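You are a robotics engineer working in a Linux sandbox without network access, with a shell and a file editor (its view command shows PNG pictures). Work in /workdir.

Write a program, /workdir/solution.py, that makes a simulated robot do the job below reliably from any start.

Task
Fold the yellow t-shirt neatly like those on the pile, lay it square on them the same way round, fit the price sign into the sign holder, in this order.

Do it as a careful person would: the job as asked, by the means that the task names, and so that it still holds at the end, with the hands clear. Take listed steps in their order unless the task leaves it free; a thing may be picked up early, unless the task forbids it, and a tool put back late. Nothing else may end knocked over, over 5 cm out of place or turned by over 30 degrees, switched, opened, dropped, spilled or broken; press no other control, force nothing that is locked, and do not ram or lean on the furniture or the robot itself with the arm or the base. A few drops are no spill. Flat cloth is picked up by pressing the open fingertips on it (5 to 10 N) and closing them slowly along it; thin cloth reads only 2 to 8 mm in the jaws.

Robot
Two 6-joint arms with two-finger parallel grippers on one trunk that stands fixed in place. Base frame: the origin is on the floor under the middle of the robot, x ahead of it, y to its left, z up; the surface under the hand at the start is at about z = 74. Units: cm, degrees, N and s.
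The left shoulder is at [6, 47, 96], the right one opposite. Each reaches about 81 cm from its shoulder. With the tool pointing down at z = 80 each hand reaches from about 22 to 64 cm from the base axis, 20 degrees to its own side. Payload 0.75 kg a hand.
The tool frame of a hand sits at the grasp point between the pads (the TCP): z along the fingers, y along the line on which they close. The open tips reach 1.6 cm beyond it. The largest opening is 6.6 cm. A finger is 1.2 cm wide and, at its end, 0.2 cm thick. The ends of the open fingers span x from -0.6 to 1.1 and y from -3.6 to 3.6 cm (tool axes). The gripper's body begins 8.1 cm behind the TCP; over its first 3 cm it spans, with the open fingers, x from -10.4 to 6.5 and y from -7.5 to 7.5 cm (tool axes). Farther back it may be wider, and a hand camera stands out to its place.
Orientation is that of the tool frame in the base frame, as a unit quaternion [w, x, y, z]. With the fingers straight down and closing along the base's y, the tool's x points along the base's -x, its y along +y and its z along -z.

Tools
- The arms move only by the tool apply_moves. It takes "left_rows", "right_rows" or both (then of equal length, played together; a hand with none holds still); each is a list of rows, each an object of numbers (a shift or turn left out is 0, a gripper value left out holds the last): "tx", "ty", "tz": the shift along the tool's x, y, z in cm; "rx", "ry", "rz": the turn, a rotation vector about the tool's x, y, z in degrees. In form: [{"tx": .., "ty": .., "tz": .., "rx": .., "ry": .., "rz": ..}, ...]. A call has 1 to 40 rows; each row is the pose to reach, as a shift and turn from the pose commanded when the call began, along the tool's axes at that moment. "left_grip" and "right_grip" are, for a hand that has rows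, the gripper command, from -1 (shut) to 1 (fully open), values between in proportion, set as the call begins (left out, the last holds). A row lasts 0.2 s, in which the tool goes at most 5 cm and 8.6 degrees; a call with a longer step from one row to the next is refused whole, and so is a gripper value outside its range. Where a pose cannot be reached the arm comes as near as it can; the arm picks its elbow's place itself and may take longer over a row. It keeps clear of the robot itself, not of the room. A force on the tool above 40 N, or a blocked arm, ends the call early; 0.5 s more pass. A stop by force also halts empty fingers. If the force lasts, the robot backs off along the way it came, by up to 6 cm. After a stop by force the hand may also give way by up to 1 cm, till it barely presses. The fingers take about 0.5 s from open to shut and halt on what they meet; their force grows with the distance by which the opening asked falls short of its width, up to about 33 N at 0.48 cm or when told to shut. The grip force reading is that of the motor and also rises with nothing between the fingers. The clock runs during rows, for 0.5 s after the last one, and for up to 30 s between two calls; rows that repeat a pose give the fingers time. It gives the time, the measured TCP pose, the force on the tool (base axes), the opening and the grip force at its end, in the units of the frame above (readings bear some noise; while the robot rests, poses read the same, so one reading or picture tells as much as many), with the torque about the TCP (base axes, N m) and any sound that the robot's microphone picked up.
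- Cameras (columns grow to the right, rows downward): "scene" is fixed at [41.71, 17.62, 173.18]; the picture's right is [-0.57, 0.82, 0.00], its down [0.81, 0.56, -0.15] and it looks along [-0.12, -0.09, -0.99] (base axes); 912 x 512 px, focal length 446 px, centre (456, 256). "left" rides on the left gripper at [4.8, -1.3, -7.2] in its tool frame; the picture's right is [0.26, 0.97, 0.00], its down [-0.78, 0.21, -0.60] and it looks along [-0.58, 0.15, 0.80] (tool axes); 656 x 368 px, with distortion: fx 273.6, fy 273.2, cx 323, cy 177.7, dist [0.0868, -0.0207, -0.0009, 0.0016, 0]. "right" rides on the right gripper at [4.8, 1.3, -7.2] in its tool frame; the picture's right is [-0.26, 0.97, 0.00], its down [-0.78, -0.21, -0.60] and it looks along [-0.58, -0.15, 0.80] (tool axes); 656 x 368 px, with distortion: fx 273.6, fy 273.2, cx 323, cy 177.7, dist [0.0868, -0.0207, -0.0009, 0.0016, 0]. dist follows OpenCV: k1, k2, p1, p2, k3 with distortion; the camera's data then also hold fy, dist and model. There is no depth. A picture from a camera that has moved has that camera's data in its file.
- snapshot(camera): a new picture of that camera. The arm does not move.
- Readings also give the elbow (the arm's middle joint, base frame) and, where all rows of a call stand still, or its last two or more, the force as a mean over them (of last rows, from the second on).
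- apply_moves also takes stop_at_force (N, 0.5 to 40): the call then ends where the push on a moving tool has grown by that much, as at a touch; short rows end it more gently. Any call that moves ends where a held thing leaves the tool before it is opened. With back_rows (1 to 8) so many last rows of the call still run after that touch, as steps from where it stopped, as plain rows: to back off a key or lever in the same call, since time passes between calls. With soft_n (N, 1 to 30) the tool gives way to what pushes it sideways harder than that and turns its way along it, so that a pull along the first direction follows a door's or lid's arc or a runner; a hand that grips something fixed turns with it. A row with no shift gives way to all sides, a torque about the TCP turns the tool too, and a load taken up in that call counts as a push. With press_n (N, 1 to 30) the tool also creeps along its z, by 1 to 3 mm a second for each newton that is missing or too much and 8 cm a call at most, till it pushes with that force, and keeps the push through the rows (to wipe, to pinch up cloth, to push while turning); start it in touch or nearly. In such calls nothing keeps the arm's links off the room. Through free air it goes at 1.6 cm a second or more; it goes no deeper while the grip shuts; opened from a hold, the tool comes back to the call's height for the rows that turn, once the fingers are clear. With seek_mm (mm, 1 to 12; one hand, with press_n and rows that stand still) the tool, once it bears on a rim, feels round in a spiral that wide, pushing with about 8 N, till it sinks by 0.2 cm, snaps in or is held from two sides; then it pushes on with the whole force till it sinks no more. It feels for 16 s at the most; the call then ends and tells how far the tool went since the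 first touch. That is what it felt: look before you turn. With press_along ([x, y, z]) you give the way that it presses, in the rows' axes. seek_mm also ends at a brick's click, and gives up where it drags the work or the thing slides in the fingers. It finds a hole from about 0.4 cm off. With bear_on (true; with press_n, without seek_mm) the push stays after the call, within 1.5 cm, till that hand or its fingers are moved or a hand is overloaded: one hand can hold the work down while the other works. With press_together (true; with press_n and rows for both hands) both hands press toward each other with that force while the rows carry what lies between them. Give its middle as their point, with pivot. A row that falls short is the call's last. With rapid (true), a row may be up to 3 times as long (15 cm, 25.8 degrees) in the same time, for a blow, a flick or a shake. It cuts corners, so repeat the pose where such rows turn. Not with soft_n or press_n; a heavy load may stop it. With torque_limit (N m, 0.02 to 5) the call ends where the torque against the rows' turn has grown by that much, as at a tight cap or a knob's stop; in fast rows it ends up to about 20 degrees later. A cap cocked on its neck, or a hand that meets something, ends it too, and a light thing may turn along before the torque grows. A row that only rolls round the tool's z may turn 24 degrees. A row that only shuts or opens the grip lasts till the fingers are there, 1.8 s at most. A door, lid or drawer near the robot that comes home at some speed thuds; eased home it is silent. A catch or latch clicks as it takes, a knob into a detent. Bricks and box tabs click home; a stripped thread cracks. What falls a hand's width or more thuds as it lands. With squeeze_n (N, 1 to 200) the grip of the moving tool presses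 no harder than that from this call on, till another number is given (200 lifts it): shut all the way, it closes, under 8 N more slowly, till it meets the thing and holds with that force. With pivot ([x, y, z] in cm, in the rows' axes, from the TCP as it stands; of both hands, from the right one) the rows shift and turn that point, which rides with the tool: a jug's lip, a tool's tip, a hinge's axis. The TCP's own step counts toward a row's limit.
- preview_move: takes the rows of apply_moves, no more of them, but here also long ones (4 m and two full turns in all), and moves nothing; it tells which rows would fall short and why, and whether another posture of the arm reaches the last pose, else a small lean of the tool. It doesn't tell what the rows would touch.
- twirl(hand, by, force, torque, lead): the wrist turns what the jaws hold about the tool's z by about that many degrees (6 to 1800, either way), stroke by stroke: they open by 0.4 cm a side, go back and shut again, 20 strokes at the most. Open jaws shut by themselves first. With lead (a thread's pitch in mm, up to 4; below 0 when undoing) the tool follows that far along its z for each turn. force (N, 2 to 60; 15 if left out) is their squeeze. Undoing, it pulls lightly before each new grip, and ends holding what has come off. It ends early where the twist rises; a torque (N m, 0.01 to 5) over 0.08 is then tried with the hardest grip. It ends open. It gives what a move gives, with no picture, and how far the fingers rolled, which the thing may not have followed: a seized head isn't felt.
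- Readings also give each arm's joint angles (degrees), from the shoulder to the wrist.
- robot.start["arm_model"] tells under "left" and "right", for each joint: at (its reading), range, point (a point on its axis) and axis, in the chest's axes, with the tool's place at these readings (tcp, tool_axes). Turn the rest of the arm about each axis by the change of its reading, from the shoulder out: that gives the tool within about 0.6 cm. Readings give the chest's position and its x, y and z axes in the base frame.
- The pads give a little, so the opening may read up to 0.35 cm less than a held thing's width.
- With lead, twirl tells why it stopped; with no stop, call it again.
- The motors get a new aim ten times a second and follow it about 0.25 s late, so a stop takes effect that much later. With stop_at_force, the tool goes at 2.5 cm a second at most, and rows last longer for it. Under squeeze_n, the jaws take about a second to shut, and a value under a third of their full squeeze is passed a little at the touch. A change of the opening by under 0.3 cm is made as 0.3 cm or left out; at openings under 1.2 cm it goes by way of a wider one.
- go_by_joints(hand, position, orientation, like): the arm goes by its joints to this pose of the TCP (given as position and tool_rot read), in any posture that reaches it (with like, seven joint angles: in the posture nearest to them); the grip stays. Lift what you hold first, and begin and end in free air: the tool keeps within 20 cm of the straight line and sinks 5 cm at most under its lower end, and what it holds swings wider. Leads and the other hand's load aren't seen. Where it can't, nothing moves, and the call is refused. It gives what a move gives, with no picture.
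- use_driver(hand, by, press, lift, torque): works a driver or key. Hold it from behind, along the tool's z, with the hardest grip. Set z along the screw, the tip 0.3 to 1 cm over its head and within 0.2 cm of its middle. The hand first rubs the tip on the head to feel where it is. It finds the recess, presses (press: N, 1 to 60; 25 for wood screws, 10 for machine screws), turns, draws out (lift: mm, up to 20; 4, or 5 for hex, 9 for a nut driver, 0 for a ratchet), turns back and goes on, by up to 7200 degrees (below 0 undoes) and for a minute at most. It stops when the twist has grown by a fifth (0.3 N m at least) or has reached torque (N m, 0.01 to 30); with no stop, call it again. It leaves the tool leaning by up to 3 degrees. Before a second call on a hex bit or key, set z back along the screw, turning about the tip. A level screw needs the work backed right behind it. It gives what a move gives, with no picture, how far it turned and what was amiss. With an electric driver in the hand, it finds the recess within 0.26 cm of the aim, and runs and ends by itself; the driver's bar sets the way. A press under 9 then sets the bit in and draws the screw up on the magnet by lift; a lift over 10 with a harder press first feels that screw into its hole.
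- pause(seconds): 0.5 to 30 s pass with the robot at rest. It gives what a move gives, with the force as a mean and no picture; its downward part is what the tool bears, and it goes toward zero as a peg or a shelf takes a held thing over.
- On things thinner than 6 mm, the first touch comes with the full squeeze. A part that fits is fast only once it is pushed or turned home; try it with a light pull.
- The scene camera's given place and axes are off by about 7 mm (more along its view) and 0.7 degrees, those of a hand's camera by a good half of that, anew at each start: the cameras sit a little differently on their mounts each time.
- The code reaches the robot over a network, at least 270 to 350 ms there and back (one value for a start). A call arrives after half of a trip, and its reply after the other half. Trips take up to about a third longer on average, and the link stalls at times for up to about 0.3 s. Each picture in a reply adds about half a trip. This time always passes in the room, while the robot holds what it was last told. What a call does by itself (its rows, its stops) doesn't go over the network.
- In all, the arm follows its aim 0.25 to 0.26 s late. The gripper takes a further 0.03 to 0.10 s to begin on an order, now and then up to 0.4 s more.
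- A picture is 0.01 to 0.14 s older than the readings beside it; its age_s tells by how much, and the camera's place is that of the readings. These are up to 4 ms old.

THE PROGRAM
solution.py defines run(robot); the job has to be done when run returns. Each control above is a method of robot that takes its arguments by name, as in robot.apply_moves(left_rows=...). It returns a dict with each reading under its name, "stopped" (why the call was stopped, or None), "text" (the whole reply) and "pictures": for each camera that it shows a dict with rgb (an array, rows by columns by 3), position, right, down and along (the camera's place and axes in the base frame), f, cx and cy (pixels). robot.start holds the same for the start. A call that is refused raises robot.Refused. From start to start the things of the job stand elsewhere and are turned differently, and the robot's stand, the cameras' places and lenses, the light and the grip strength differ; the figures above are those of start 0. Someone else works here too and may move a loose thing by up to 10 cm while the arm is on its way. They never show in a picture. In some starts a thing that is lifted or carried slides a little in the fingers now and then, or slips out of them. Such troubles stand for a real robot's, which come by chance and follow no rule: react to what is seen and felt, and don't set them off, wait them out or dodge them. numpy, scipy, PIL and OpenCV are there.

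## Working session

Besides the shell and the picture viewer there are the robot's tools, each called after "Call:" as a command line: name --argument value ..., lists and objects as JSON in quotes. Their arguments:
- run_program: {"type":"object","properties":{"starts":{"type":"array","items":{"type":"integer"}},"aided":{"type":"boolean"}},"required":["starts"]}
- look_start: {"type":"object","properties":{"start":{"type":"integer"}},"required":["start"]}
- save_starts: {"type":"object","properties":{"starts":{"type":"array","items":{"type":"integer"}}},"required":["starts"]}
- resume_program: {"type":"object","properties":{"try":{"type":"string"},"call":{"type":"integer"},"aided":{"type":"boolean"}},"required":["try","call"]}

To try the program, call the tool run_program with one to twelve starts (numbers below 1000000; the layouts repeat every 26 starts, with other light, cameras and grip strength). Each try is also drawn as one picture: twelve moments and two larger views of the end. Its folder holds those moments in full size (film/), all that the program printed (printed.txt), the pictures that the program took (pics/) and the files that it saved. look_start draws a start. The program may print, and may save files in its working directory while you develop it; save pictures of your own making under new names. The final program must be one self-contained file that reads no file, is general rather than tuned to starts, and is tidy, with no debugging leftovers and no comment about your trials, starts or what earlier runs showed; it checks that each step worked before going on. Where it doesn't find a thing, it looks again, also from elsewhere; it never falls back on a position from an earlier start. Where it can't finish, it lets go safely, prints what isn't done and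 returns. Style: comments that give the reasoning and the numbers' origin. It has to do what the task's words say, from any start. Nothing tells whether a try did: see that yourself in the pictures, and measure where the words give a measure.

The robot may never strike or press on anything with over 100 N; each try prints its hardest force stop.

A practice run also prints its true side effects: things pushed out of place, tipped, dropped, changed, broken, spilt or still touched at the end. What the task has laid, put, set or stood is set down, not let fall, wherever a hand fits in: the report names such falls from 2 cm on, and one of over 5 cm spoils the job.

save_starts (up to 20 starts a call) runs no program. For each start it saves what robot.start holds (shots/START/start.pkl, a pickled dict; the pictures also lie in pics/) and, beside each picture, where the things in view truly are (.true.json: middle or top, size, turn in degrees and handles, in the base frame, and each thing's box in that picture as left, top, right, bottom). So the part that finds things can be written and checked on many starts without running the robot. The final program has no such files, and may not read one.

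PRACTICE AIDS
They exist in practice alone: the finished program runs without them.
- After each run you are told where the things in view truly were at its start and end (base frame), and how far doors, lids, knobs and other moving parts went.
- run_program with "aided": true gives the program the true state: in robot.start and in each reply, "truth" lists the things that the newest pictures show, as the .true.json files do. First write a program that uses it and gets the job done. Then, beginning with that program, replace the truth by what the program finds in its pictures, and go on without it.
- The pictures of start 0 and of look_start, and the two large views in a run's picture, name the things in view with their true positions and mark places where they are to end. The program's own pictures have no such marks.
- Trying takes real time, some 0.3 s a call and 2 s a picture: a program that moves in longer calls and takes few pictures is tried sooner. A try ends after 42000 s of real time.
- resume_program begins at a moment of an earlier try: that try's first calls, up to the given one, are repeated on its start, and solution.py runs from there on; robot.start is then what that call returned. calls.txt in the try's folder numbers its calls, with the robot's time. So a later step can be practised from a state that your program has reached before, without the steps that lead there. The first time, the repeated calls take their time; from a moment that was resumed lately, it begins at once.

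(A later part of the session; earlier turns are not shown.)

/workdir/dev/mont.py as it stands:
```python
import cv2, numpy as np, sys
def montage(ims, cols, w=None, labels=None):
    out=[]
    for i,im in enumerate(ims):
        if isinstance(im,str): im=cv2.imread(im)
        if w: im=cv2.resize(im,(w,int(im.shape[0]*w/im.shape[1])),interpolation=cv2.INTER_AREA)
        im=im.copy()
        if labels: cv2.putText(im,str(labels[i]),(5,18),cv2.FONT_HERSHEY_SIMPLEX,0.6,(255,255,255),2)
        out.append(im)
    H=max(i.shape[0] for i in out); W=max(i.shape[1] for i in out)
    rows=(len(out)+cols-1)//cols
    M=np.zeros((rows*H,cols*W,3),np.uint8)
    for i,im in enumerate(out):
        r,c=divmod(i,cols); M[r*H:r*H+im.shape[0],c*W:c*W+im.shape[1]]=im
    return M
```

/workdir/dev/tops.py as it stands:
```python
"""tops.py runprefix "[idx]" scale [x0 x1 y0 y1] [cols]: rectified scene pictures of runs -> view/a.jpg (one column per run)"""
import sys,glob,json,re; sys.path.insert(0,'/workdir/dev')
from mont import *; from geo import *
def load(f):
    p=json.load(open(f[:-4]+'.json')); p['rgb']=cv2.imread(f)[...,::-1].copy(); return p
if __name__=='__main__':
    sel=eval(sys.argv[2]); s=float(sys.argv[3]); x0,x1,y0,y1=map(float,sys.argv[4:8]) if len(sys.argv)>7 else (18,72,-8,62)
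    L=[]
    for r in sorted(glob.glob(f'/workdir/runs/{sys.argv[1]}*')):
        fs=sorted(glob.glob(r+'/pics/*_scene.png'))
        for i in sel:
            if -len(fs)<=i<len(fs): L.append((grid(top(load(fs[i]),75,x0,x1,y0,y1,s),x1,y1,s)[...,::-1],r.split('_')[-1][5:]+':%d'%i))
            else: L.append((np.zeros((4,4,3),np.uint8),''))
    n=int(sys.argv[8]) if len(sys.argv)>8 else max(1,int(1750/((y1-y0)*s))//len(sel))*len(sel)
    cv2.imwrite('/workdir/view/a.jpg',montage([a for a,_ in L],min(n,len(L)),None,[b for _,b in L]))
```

```bash
cd /workdir && python3 dev/tops.py 012 "[2,5,6,-1]" 4.4 15 82 -32 62 && python3 -c "
import cv2; im=cv2.imread('view/a.jpg'); print(im.shape); h=im.shape[0]//2; cv2.imwrite('view/a.jpg',im[:h]); cv2.imwrite('view/b.jpg',im[h:])"; grep -H "^var\|span 3\|^far" runs/012*/log.txt | cut -c10-; grep -H "stopped\|reach\|REACH" runs/012*/log.txt | grep -v "3 jaws" | sed 's/runs.012_//; s/log.txt//; s/e\[[^]]*\]//g; s/q\[[^]]*\]//g' | cut -c1-290 | head -30
```

```text
(2352, 1652, 3)
start1/log.txt:var 0
start1/log.txt:    span 36 39.34 -4.5 -7.7
start1/log.txt:    span 37 40.26 2.3 -6.7
start1/log.txt:    span 38 41.25 -2.0 -5.8
start1/log.txt:    span 38.0 41.29 -2.6 -5.9
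start1/log.txt:far 24.0
start11/log.txt:var 1
start11/log.txt:    span 36 35.36 -0.4 -0.9
start11/log.txt:    span 37 36.66 3.1 1.0
start11/log.txt:    span 38 37.5 -1.0 0.7
start11/log.txt:    span 39.0 38.32 -3.5 -0.5
start11/log.txt:far 23.5
start16/log.txt:var 1
start16/log.txt:    span 36 34.87 -4.5 0.5
start16/log.txt:    span 37 35.81 0.1 0.3
start16/log.txt:    span 38 36.74 -5.3 0.5
start16/log.txt:    span 39.0 37.82 -5.7 0.9
start16/log.txt:far 24.0
start19/log.txt:var 1
start19/log.txt:    span 36 35.46 -2.5 6.0
start19/log.txt:    span 37 36.34 -4.9 5.1
start19/log.txt:    span 38 37.67 4.0 4.7
start19/log.txt:    span 39.0 38.53 4.4 4.8
start19/log.txt:far 14.5
start2/log.txt:var 1
start2/log.txt:    span 36 36.29 3.0 -6.0
start2/log.txt:    span 37 37.23 2.7 -5.5
start2/log.txt:    span 38 38.18 2.6 -0.0
start2/log.txt:    span 39.0 38.83 -5.0 0.2
start2/log.txt:far 11.0
start22/log.txt:var 0
start22/log.txt:    span 36 35.29 -4.4 6.9
start22/log.txt:    span 37 36.38 4.7 6.9
start22/log.txt:    span 38 37.24 -1.1 7.3
start22/log.txt:    span 38.0 37.26 -1.6 6.9
start22/log.txt:far 18.0
start6/log.txt:var 1
start6/log.txt:    span 36 36.41 -3.6 -1.2
start6/log.txt:    span 37 37.91 6.3 -2.4
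start6/log.txt:    span 38 38.7 -1.4 -2.3
start6/log.txt:    span 39.0 39.47 -4.2 -2.0
start6/log.txt:far 24.0
start8/log.txt:var 0
start8/log.txt:    span 36 35.31 -2.7 1.5
start8/log.txt:    span 37 36.44 -5.7 1.4
start8/log.txt:    span 38 37.34 -2.7 2.1
start8/log.txt:    span 38.0 37.38 -3.1 1.5
start8/log.txt:far 24.0
start1/:[12 hang t=27.6 w=265] r [40.6  9.2 78.1]  Fz-2.0 o0.29 g32.7  | l [42.9 26.5 97.4]  Fz-1.7 o0.0 g25.5  ['stopped in row 6 (left hand): the held thing left the tool; the commanded pose is now the measured one']
start1/:[19  t=47.3 w=393] r [32.1 -3.2 93.8]  Fz-1.0 o3.98 g0.1  | l [34.4 12.1 93.4]  Fz-1.7 o4.01 g0.1  ['left hand out of reach, approached as far as the arm can: row 12 (row 12: the arm would meet the other arm; short by 1.5 cm and 2.0 degrees)']
start1/:[20  t=48.4 w=394] r [32.2 -3.2 93.8]  Fz-0.2 o3.98 g0.2  | l [34.6 12.1 93.4]  Fz-2.2 o4.01 g0.1  ['left hand out of reach, approached as far as the arm can: row 1 (row 1: the arm would meet the other arm; short by 4.2 cm and 7.0 degrees)', 'right hand out of reach, approached as 
start1/:[21 over t=50.0 w=395] r [32.2 -3.1 93.6]  Fz-1.4 o3.48 g0.2  | l [34.7 12.1 93.1]  Fz-0.8 o3.5 g0.0  ['left hand out of reach, approached as far as the arm can: row 1 (row 1: the arm would meet the other arm; short by 1.5 cm and 4.0 degrees)', 'right hand out of reach, approached 
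start1/:[22 over t=51.2 w=396] r [31.2 -1.7 90.1]  Fz0.5 o3.48 g0.0  | l [35.3 10.5 91. ]  Fz-1.5 o3.5 g0.0  ['left hand out of reach, approached as far as the arm can: row 2 (row 2: the arm would meet the other arm; short by 1.5 cm and 3.0 degrees)']
start1/:[23 down t=52.2 w=396] r [31.2 -1.7 89.7]  Fz0.2 o3.48 g0.1  | l [35.4 10.5 90.7]  Fz-0.5 o3.5 g0.1  ['stops so far: 1', 'stopped in row 2 (left hand): the arm was blocked (hand on the other arm); the commanded pose is now the measured one']
start1/:[24 down t=53.5 w=397] r [31.9 -2.4 87.8]  Fz-0.6 o3.48 g0.1  | l [37.  10.8 89. ]  Fz-0.9 o3.5 g0.1  ['left hand out of reach, approached as far as the arm can: row 3 (row 3: the arm would meet the other arm; short by 1.3 cm and 3.0 degrees)', 'right hand out of reach, approached 
start1/:   REACH lift left -0.2
start1/:[26 lift t=56.0 w=399] r [34.  -3.1 87.6]  Fz2.0 o0.0 g26.3  | l [39.4  8.2 88.9]  Fz-2.3 o0.0 g25.8  ['left hand out of reach, approached as far as the arm can: row 2 (row 2: the arm would meet the other arm; short by 0.6 cm and 2.0 degrees)', 'stops so far: 2']
start1/:[27 lift t=57.0 w=400] r [34.2 -2.4 87.7]  Fz0.9 o0.0 g25.8  | l [39.8  8.6 89.6]  Fz-3.4 o0.0 g26.2  ['right hand out of reach, approached as far as the arm can: row 1 (row 1: the arm would meet the other arm; short by 2.5 cm and 5.0 degrees)', 'stops so far: 2']
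start1/:[33 lay1 t=67.1 w=405] r [29.5 27.1 97.3]  Fz2.7 o0.0 g25.1  | l [60.8 52.8 95.9]  Fz0.9 o0.0 g25.4  ['right hand out of reach, approached as far as the arm can: row 11 (row 11: the arm is stretched; short by 0.7 cm and 1.0 degrees)', 'stops so far: 2']
start1/:[34 lay1 t=68.2 w=406] r [30.  27.6 96. ]  Fz3.3 o0.0 g26.3  | l [60.6 52.7 94.3]  Fz-1.6 o0.0 g26.0  ['right hand out of reach, approached as far as the arm can: row 1 (row 1: the arm is stretched; short by 0.7 cm and 1.0 degrees)', 'stops so far: 2']
start1/:[46 park t=95.0 w=579] l [22.6 27.3 78.7]  Fz0.2 o2.5 g0.0  | r [25.5 10.7 77.8]  Fz1.3 o3.0 g0.0  ['stops so far: 3, the hardest at 48 N', "stopped in row 2 (left hand): the force on the tool passed its limit at 48 N (the readings are from after the stop) (hand on the robot's body
start1/:[50 over t=105.0 w=588] r [11.5 11.7 85. ]  Fz3.4 o3.46 g0.1  | l [22.9 21.1 84.4]  Fz8.6 o3.48 g0.1  ["right hand out of reach, approached as far as the arm can: row 8 (row 8: the arm would meet the robot's body; short by 1.0 cm and 6.0 degrees)", 'stops so far: 3, the hardest at 
start1/:[51 over t=106.0 w=589] r [11.4 11.7 84.9]  Fz6.2 o3.46 g0.2  | l [23.8 20.4 83.8]  Fz27.1 o3.48 g0.1  ["right hand out of reach, approached as far as the arm can: row 1 (row 1: the arm would meet the robot's body; short by 2.4 cm and 5.0 degrees)", 'stops so far: 3, the hardest at
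start1/:[52 down t=107.2 w=590] r [11.4 11.7 85. ]  Fz6.7 o3.46 g0.1  | l [24.  20.2 83.4]  Fz-1.9 o3.48 g0.1  ["left hand out of reach, approached as far as the arm can: row 1 (row 1: the arm would meet the robot's body; short by 1.5 cm and 3.0 degrees)", "right hand out of reach, approac
start1/:[53 down t=108.3 w=590] r [11.4 11.7 84.9]  Fz1.9 o3.46 g0.1  | l [24.6 20.  82.2]  Fz19.8 o3.48 g0.1  ["right hand out of reach, approached as far as the arm can: row 1 (row 1: the arm would meet the robot's body; short by 2.4 cm and 4.0 degrees)", 'stops so far: 4, the hardest at
start11/:   REACH over right -0.3
start11/:[43 over t=99.4 w=694] r [46.4 16.4 79. ]  Fz0.5 o3.5 g0.0  | l [43.7 30.8 78.4]  Fz0.5 o3.5 g0.1  ['right hand out of reach, approached as far as the arm can: row 9 (row 9: joint 2 at its end (1 is at the shoulder); short by 0.5 cm and 0.0 degrees)']
start11/:   REACH over right -0.3
start11/:[44 over t=100.6 w=698] r [46.4 16.1 78.1]  Fz0.4 o3.5 g0.1  | l [43.2 31.  77.5]  Fz1.5 o3.5 g0.1  ['right hand out of reach, approached as far as the arm can: row 1 (row 1: joint 2 at its end (1 is at the shoulder); short by 0.9 cm and 0.0 degrees)']
start11/:   REACH down right -2.3
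start11/:[45 down t=101.7 w=705] r [46.3 16.  77.9]  Fz1.5 o3.5 g0.1  | l [43.1 31.  76.3]  Fz1.0 o3.5 g0.2  ['right hand out of reach, approached as far as the arm can: row 1 (row 1: joint 2 at its end (1 is at the shoulder); short by 1.2 cm and 1.0 degrees)']
start11/:   REACH down right -2.3
start11/:[46 down t=102.8 w=713] r [46.2 16.  77.8]  Fz1.2 o3.5 g0.0  | l [43.2 31.  75.9]  Fz8.8 o3.5 g0.0  ['right hand out of reach, approached as far as the arm can: row 1 (row 1: joint 2 at its end (1 is at the shoulder); short by 1.3 cm and 1.0 degrees)']
start11/:   REACH shut right -0.0
start16/:[43 over t=96.9 w=699] r [44.8 16.9 77.8]  Fz0.5 o3.48 g0.1  | l [38.4 29.6 78.3]  Fz1.5 o3.5 g0.0  ['right hand out of reach, approached as far as the arm can: row 6 (row 6: joint 2 at its end (1 is at the shoulder); short by 0.4 cm and 1.0 degrees)']
start16/:[44 over t=98.0 w=707] r [44.8 16.7 77.4]  Fz-0.3 o3.48 g0.0  | l [38.  29.8 77.6]  Fz1.6 o3.5 g0.1  ['right hand out of reach, approached as far as the arm can: row 1 (row 1: joint 2 at its end (1 is at the shoulder); short by 0.4 cm and 1.0 degrees)']
start16/:   REACH down right -1.8
start16/:[45 down t=99.0 w=715] r [44.8 16.6 77.1]  Fz0.8 o3.48 g0.0  | l [37.9 29.9 76.3]  Fz2.0 o3.5 g0.0  ['right hand out of reach, approached as far as the arm can: row 1 (row 1: joint 2 at its end (1 is at the shoulder); short by 0.9 cm and 1.0 degrees)']
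```

View /workdir/view/a.jpg

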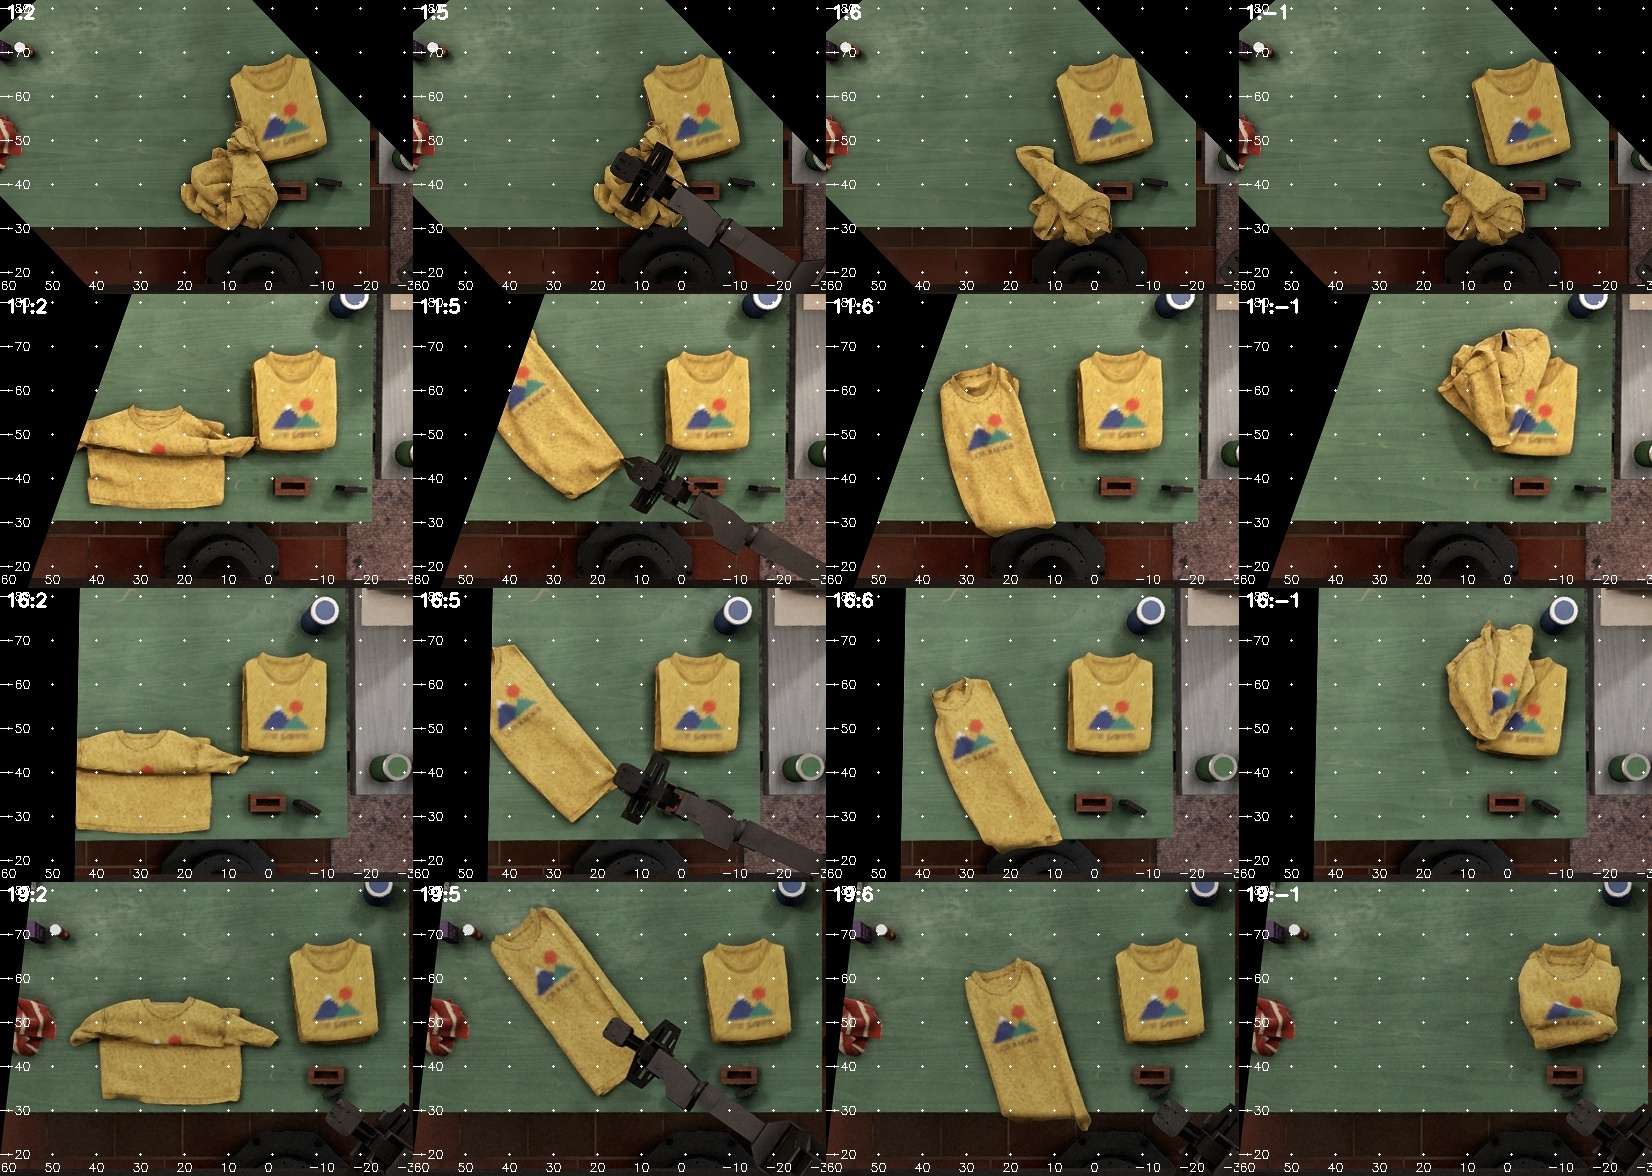

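View /workdir/view/b.jpg

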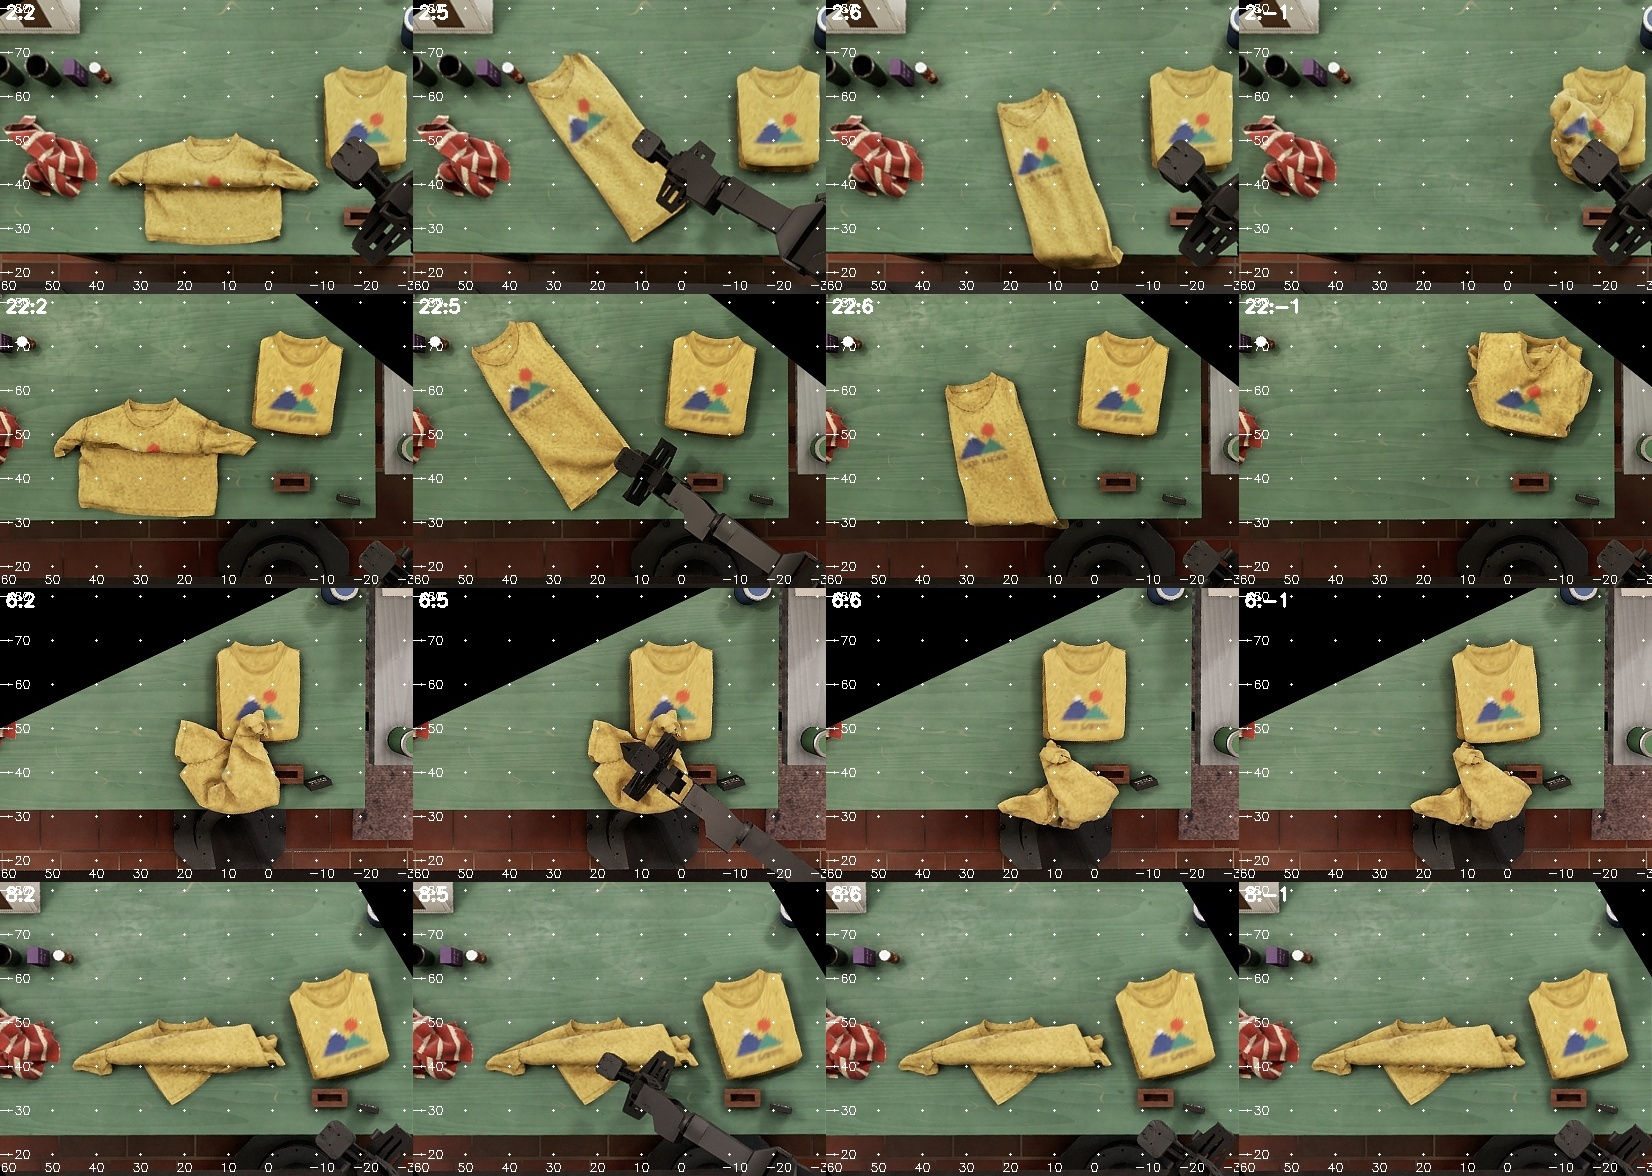

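```bash
cd /workdir; cat dev/lib2.py
```

```text
import numpy as np, cv2, time, pickle
from scipy.spatial.transform import Rotation as Rot
TABLE=74.0
SH={'left':np.array([6,47,96.]),'right':np.array([6,-47,96.])}
UP=np.array([0,0,1.]); A=lambda *a:np.array(a,float)
def unit(v):
    v=np.asarray(v,float); return v/np.linalg.norm(v)
def hdir(deg): return np.array([np.cos(np.radians(deg)),np.sin(np.radians(deg)),0])
def ang(v): return np.degrees(np.arctan2(v[1],v[0]))
def v3(p,z): return np.array([p[0],p[1],z],float)
def wrap(a): return (a+180)%360-180
def qrot(q): return Rot.from_quat([q[1],q[2],q[3],q[0]])
def frame(z,y):
    z=unit(z); y=np.asarray(y,float); y=unit(y-z*(y@z)); return Rot.from_matrix(np.stack([np.cross(y,z),y,z],1))
def aim(heading,tilt=0,roll=0):
    t=np.radians(tilt)
    return frame(hdir(heading)*np.sin(t)-UP*np.cos(t),hdir(heading+90))*Rot.from_euler('z',roll,degrees=True)
def bearing(h,p): return ang(np.asarray(p,float)[:2]-SH[h][:2])
def posture(h,p,R):
    """(reach margin cm, wrist bend deg, forearm roll deg)"""
    z=R.apply([0,0,1.]); d=np.asarray(p,float)-20*z-SH[h]; r=np.hypot(d[0],d[1]); D=np.linalg.norm(d)
    m=60.59-D
    if np.degrees(np.arctan2(d[2],r))<8.75: m=30-np.hypot(r-30.23,d[2]-4.65)
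    Dc=min(D,60.58); el=np.arctan2(d[2],r)+np.arccos(np.clip((30.59**2+Dc**2-900)/(61.18*Dc),-1,1))
    e=np.array([d[0]/r,d[1]/r,0]); f=unit(d-30.59*(e*np.cos(el)+UP*np.sin(el))); s=np.cross(UP,e); dn=np.cross(s,f)
    return m,np.degrees(np.arccos(np.clip(f@z,-1,1))),np.degrees(np.arctan2(z@s,z@dn))
def leaned(h,p,R,margin=1.2,lo=0):
    """R, tipped outward by the least angle that reaches p"""
    ax=hdir(bearing(h,p)-90); best=None
    for t in np.arange(lo,125,1.5):
        Q=Rot.from_rotvec(ax*np.radians(t))*R; m,q5,_=posture(h,p,Q)
        if q5>114: continue
        if m>=margin: return Q
        if best is None or m>best[0]: best=(m,Q)
    return best[1]
def held(h,p,heading=None,lo=0):
    """pose at p, tool's back toward heading (None: radial), least lean"""
    return np.array(p,float),leaned(h,p,aim(bearing(h,p) if heading is None else heading),lo=lo)
def level(h,p,closing,margin=1.2,z=TABLE):
    """both tips at one height, jaws closing about along the given heading; -> R, heading"""
    p=v3(p,z+1.4); best=None
    for d in (0,10,-10,20,-20,30,-30,45,-45,60,-60,75,-75,90):
        hd=closing+d-90
        if abs(wrap(hd-bearing(h,p)))>90: hd+=180
        for t in np.arange(0,50,2.5):
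            m,q5,_=posture(h,p,aim(hd,t))
            if m>=margin and q5>12: return aim(hd,t),hd
            if best is None or m>best[0]: best=(m,aim(hd,t),hd)
    return best[1:]
def slerp(R0,R1,f): return R0*Rot.from_rotvec((R0.inv()*R1).as_rotvec()*f)
def grip(w): return float(np.clip(w/3.3-1,-1,1))
class Bot:
    def __init__(s,robot):
        s.r=robot; s.last=robot.start; s.truth=robot.start.get('truth'); s.f=open('log.txt','w')
        s.cmd={h:s.pose(h) for h in SH}; s.n=0; s.t0=time.time(); s.pics=dict(robot.start.get('pictures',{}))
    def log(s,*a): print(*a,file=s.f,flush=True)
    def pose(s,h): return np.array(s.last[h+'_position'],float),qrot(s.last[h+'_tool_rot'])
    def took(s,res,tag='',hands=SH):
        s.last=L=res; s.n+=1
        if res.get('truth'): s.truth=res['truth']
        extra=[l for l in res['text'].split('\n') if l and not l.startswith(('clock','left_','right_','chest')) and 'joints allow' not in l]
        s.log(f"[{s.n} {tag} t={L['clock']} w={time.time()-s.t0:.0f}]",
          ' | '.join(f"{h[0]} {np.round(L[h+'_position'],1)} e{np.round(s.pose(h)[0]-s.cmd[h][0],1)} Fz{L[h+'_ft_force'][2]} o{L[h+'_opening']} g{L[h+'_grip_force']} q{np.round(L[h+'_joint angles'][4:]).astype(int)}" for h in hands),extra or '')
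        return res
    def path(s,paths,grips={},tag='',**kw):
        n=max(len(p) for p in paths.values())
        paths={h:list(p)+[p[-1]]*(n-len(p)) for h,p in paths.items()}
        for h,p in paths.items():
            m=min(posture(h,*q)[0] for q in p)
            if m<0: s.log('   REACH',tag,h,round(m,1))
        for i in range(0,n,40):
            a={}
            for h,p in paths.items():
                p0,R0=s.cmd[h]; rows=[]
                for q,R in p[i:i+40]:
                    t=R0.inv().apply(np.asarray(q,float)-p0); r=(R0.inv()*R).as_rotvec(degrees=True)
                    rows.append(dict(zip(('tx','ty','tz','rx','ry','rz'),map(float,np.round([*t,*r],3)))))
                a[h+'_rows']=rows
                if h in grips: a[h+'_grip']=float(grips[h])
            res=s.r.apply_moves(**a,**kw)
            for h,p in paths.items(): s.cmd[h]=(np.array(p[i:i+40][-1][0],float),p[i:i+40][-1][1])
            s.took(res,tag,paths); cut=res['stopped'] or 'out of reach' in res['text']
            for h in paths:
                if cut or 'press_n' in kw: s.cmd[h]=s.pose(h)
            if cut: return False
        return True
    def rows(s,ways,step=4.8,turn=8.3,hold=0):
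        def split(P,lean):
            out={h:[] for h in P}; cur=dict(s.cmd)
            for k in range(len(next(iter(P.values())))):
                n=max(1,int(np.ceil(max(max(np.linalg.norm(P[h][k][0]-cur[h][0])/step,np.degrees((cur[h][1].inv()*P[h][k][1]).magnitude())/turn) for h in P)-1e-6)))
                for h in P:
                    (p0,R0),(p,R)=cur[h],P[h][k]; cur[h]=P[h][k]
                    for j in range(1,n+1):
                        q=p0+(p-p0)*j/n; Q=slerp(R0,R,j/n)
                        out[h].append((q,leaned(h,q,Q,0.6) if lean and j<n and posture(h,q,Q)[0]<0.6 else Q))
            return out
        return {h:o+[o[-1]]*hold for h,o in split(split(ways,True),False).items()}
    def move(s,ways,grips={},step=4.8,turn=8.3,hold=0,**kw):
        for _ in range(2):
            if s.path(s.rows(ways,step,turn,hold),grips,**kw): return True
            ways={h:w[-1:] for h,w in ways.items()}
        return False
    def go(s,h,*way,w=None,**kw): return s.move({h:list(way)},{} if w is None else {h:grip(w)},**kw)
    def jaws(s,ws,**kw): return s.path({h:[s.cmd[h]] for h in ws},{h:grip(w) for h,w in ws.items()},**{'tag':'jaws',**kw})
    def snap(s,c='scene'):
        res=s.r.snapshot(camera=c); s.n+=1
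        if res.get('truth'): s.truth=res['truth']
        s.pics.update(res['pictures']); return res['pictures'][c]
    def thing(s,name): return [t for t in s.truth if t['name']==name]
    def shirt(s):
        t=s.thing('yellow t-shirt')
        if t: s.log('   SHIRT',t[0]['own_corners'],'neck',t[0]['neck'],'open',t[0]['lies_open'],'top',t[0]['top_z'])
        return t[0] if t else None
    def pinch(s,spots,width=4.0,z=TABLE,above=7,deep=0.5):
        """spots: hand -> (xy, closing heading)"""
        W={}; hd={}
        for h,(xy,closing) in spots.items():
            R,hd[h]=level(h,xy,closing,z=z); t=R.apply([0,0,1.]); p=v3(xy,z)-1.6*t+UP*0.5*np.hypot(*t[:2])
            W[h]=[(p+UP*above,leaned(h,p+UP*above,R)),(p+UP*2,leaned(h,p+UP*2,R,.6)),(p-UP*deep,R)]
        s.move({h:w[:2] for h,w in W.items()},{h:grip(width) for h in W},tag='over')
        e={h:(s.pose(h)[0]-s.cmd[h][0])*[1,1,0] for h in W}
        s.move({h:[(w[2][0]-e[h],w[2][1])] for h,w in W.items()},tag='down')
        s.jaws({h:0 for h in W},tag='shut')
        return hd
    def carry(s,pts,hd,lo={},**kw):
        """pts: hand -> list of positions"""
        return s.move({h:[held(h,p,hd[h],lo.get(h,0)) for p in P] for h,P in pts.items()},**kw)
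    def park(s,hands=SH,up=9):
        home={'left':(A(22,62,105),aim(30,10)),'right':(A(26,-22,105),aim(50,15))}
        s.move({h:[(s.cmd[h][0]+UP*up,leaned(h,s.cmd[h][0]+UP*up,s.cmd[h][1])),home[h]] for h in hands},tag='park')
        s.snap(); return s.shirt()
def run(robot):
    b=Bot(robot)
    try: main(b)
    except Exception as e:
        import traceback; b.log(traceback.format_exc()); print('EXC',repr(e)[:200])
def gfold(b,src,dst,closing=None,width=4.0,apex=1.0,endz=2.0,tilt=30,z=TABLE,h='left'):
    src=np.asarray(src,float)[:2]; dst=np.asarray(dst,float)[:2]; d=np.linalg.norm(dst-src); e=v3((dst-src)/d,0)
    b.pinch({h:(src,ang(e) if closing is None else closing)},width,z=z); R=b.cmd[h][1]
    W=[]; n=2*max(2,int(d/4.4)); ax=np.cross(UP,e)
    for k in range(1,n+1):
        f=k/n; zz=apex*d/2*(1-abs(2*f-1)); zz=max(zz,endz) if f>.5 else zz
        Q=Rot.from_rotvec(ax*np.radians(tilt*np.clip(2*f-1,0,1)))*R
        tip=v3(src+(dst-src)*f,TABLE+zz); Q=leaned(h,tip,Q); W.append((tip-0.8*Q.apply([0,0,1.]),Q))
    b.go(h,*W,tag='fold')
    b.jaws({h:2.2})
    p=b.cmd[h][0]+e*1.5+UP*4; b.go(h,(p,leaned(h,p,b.cmd[h][1])))
```

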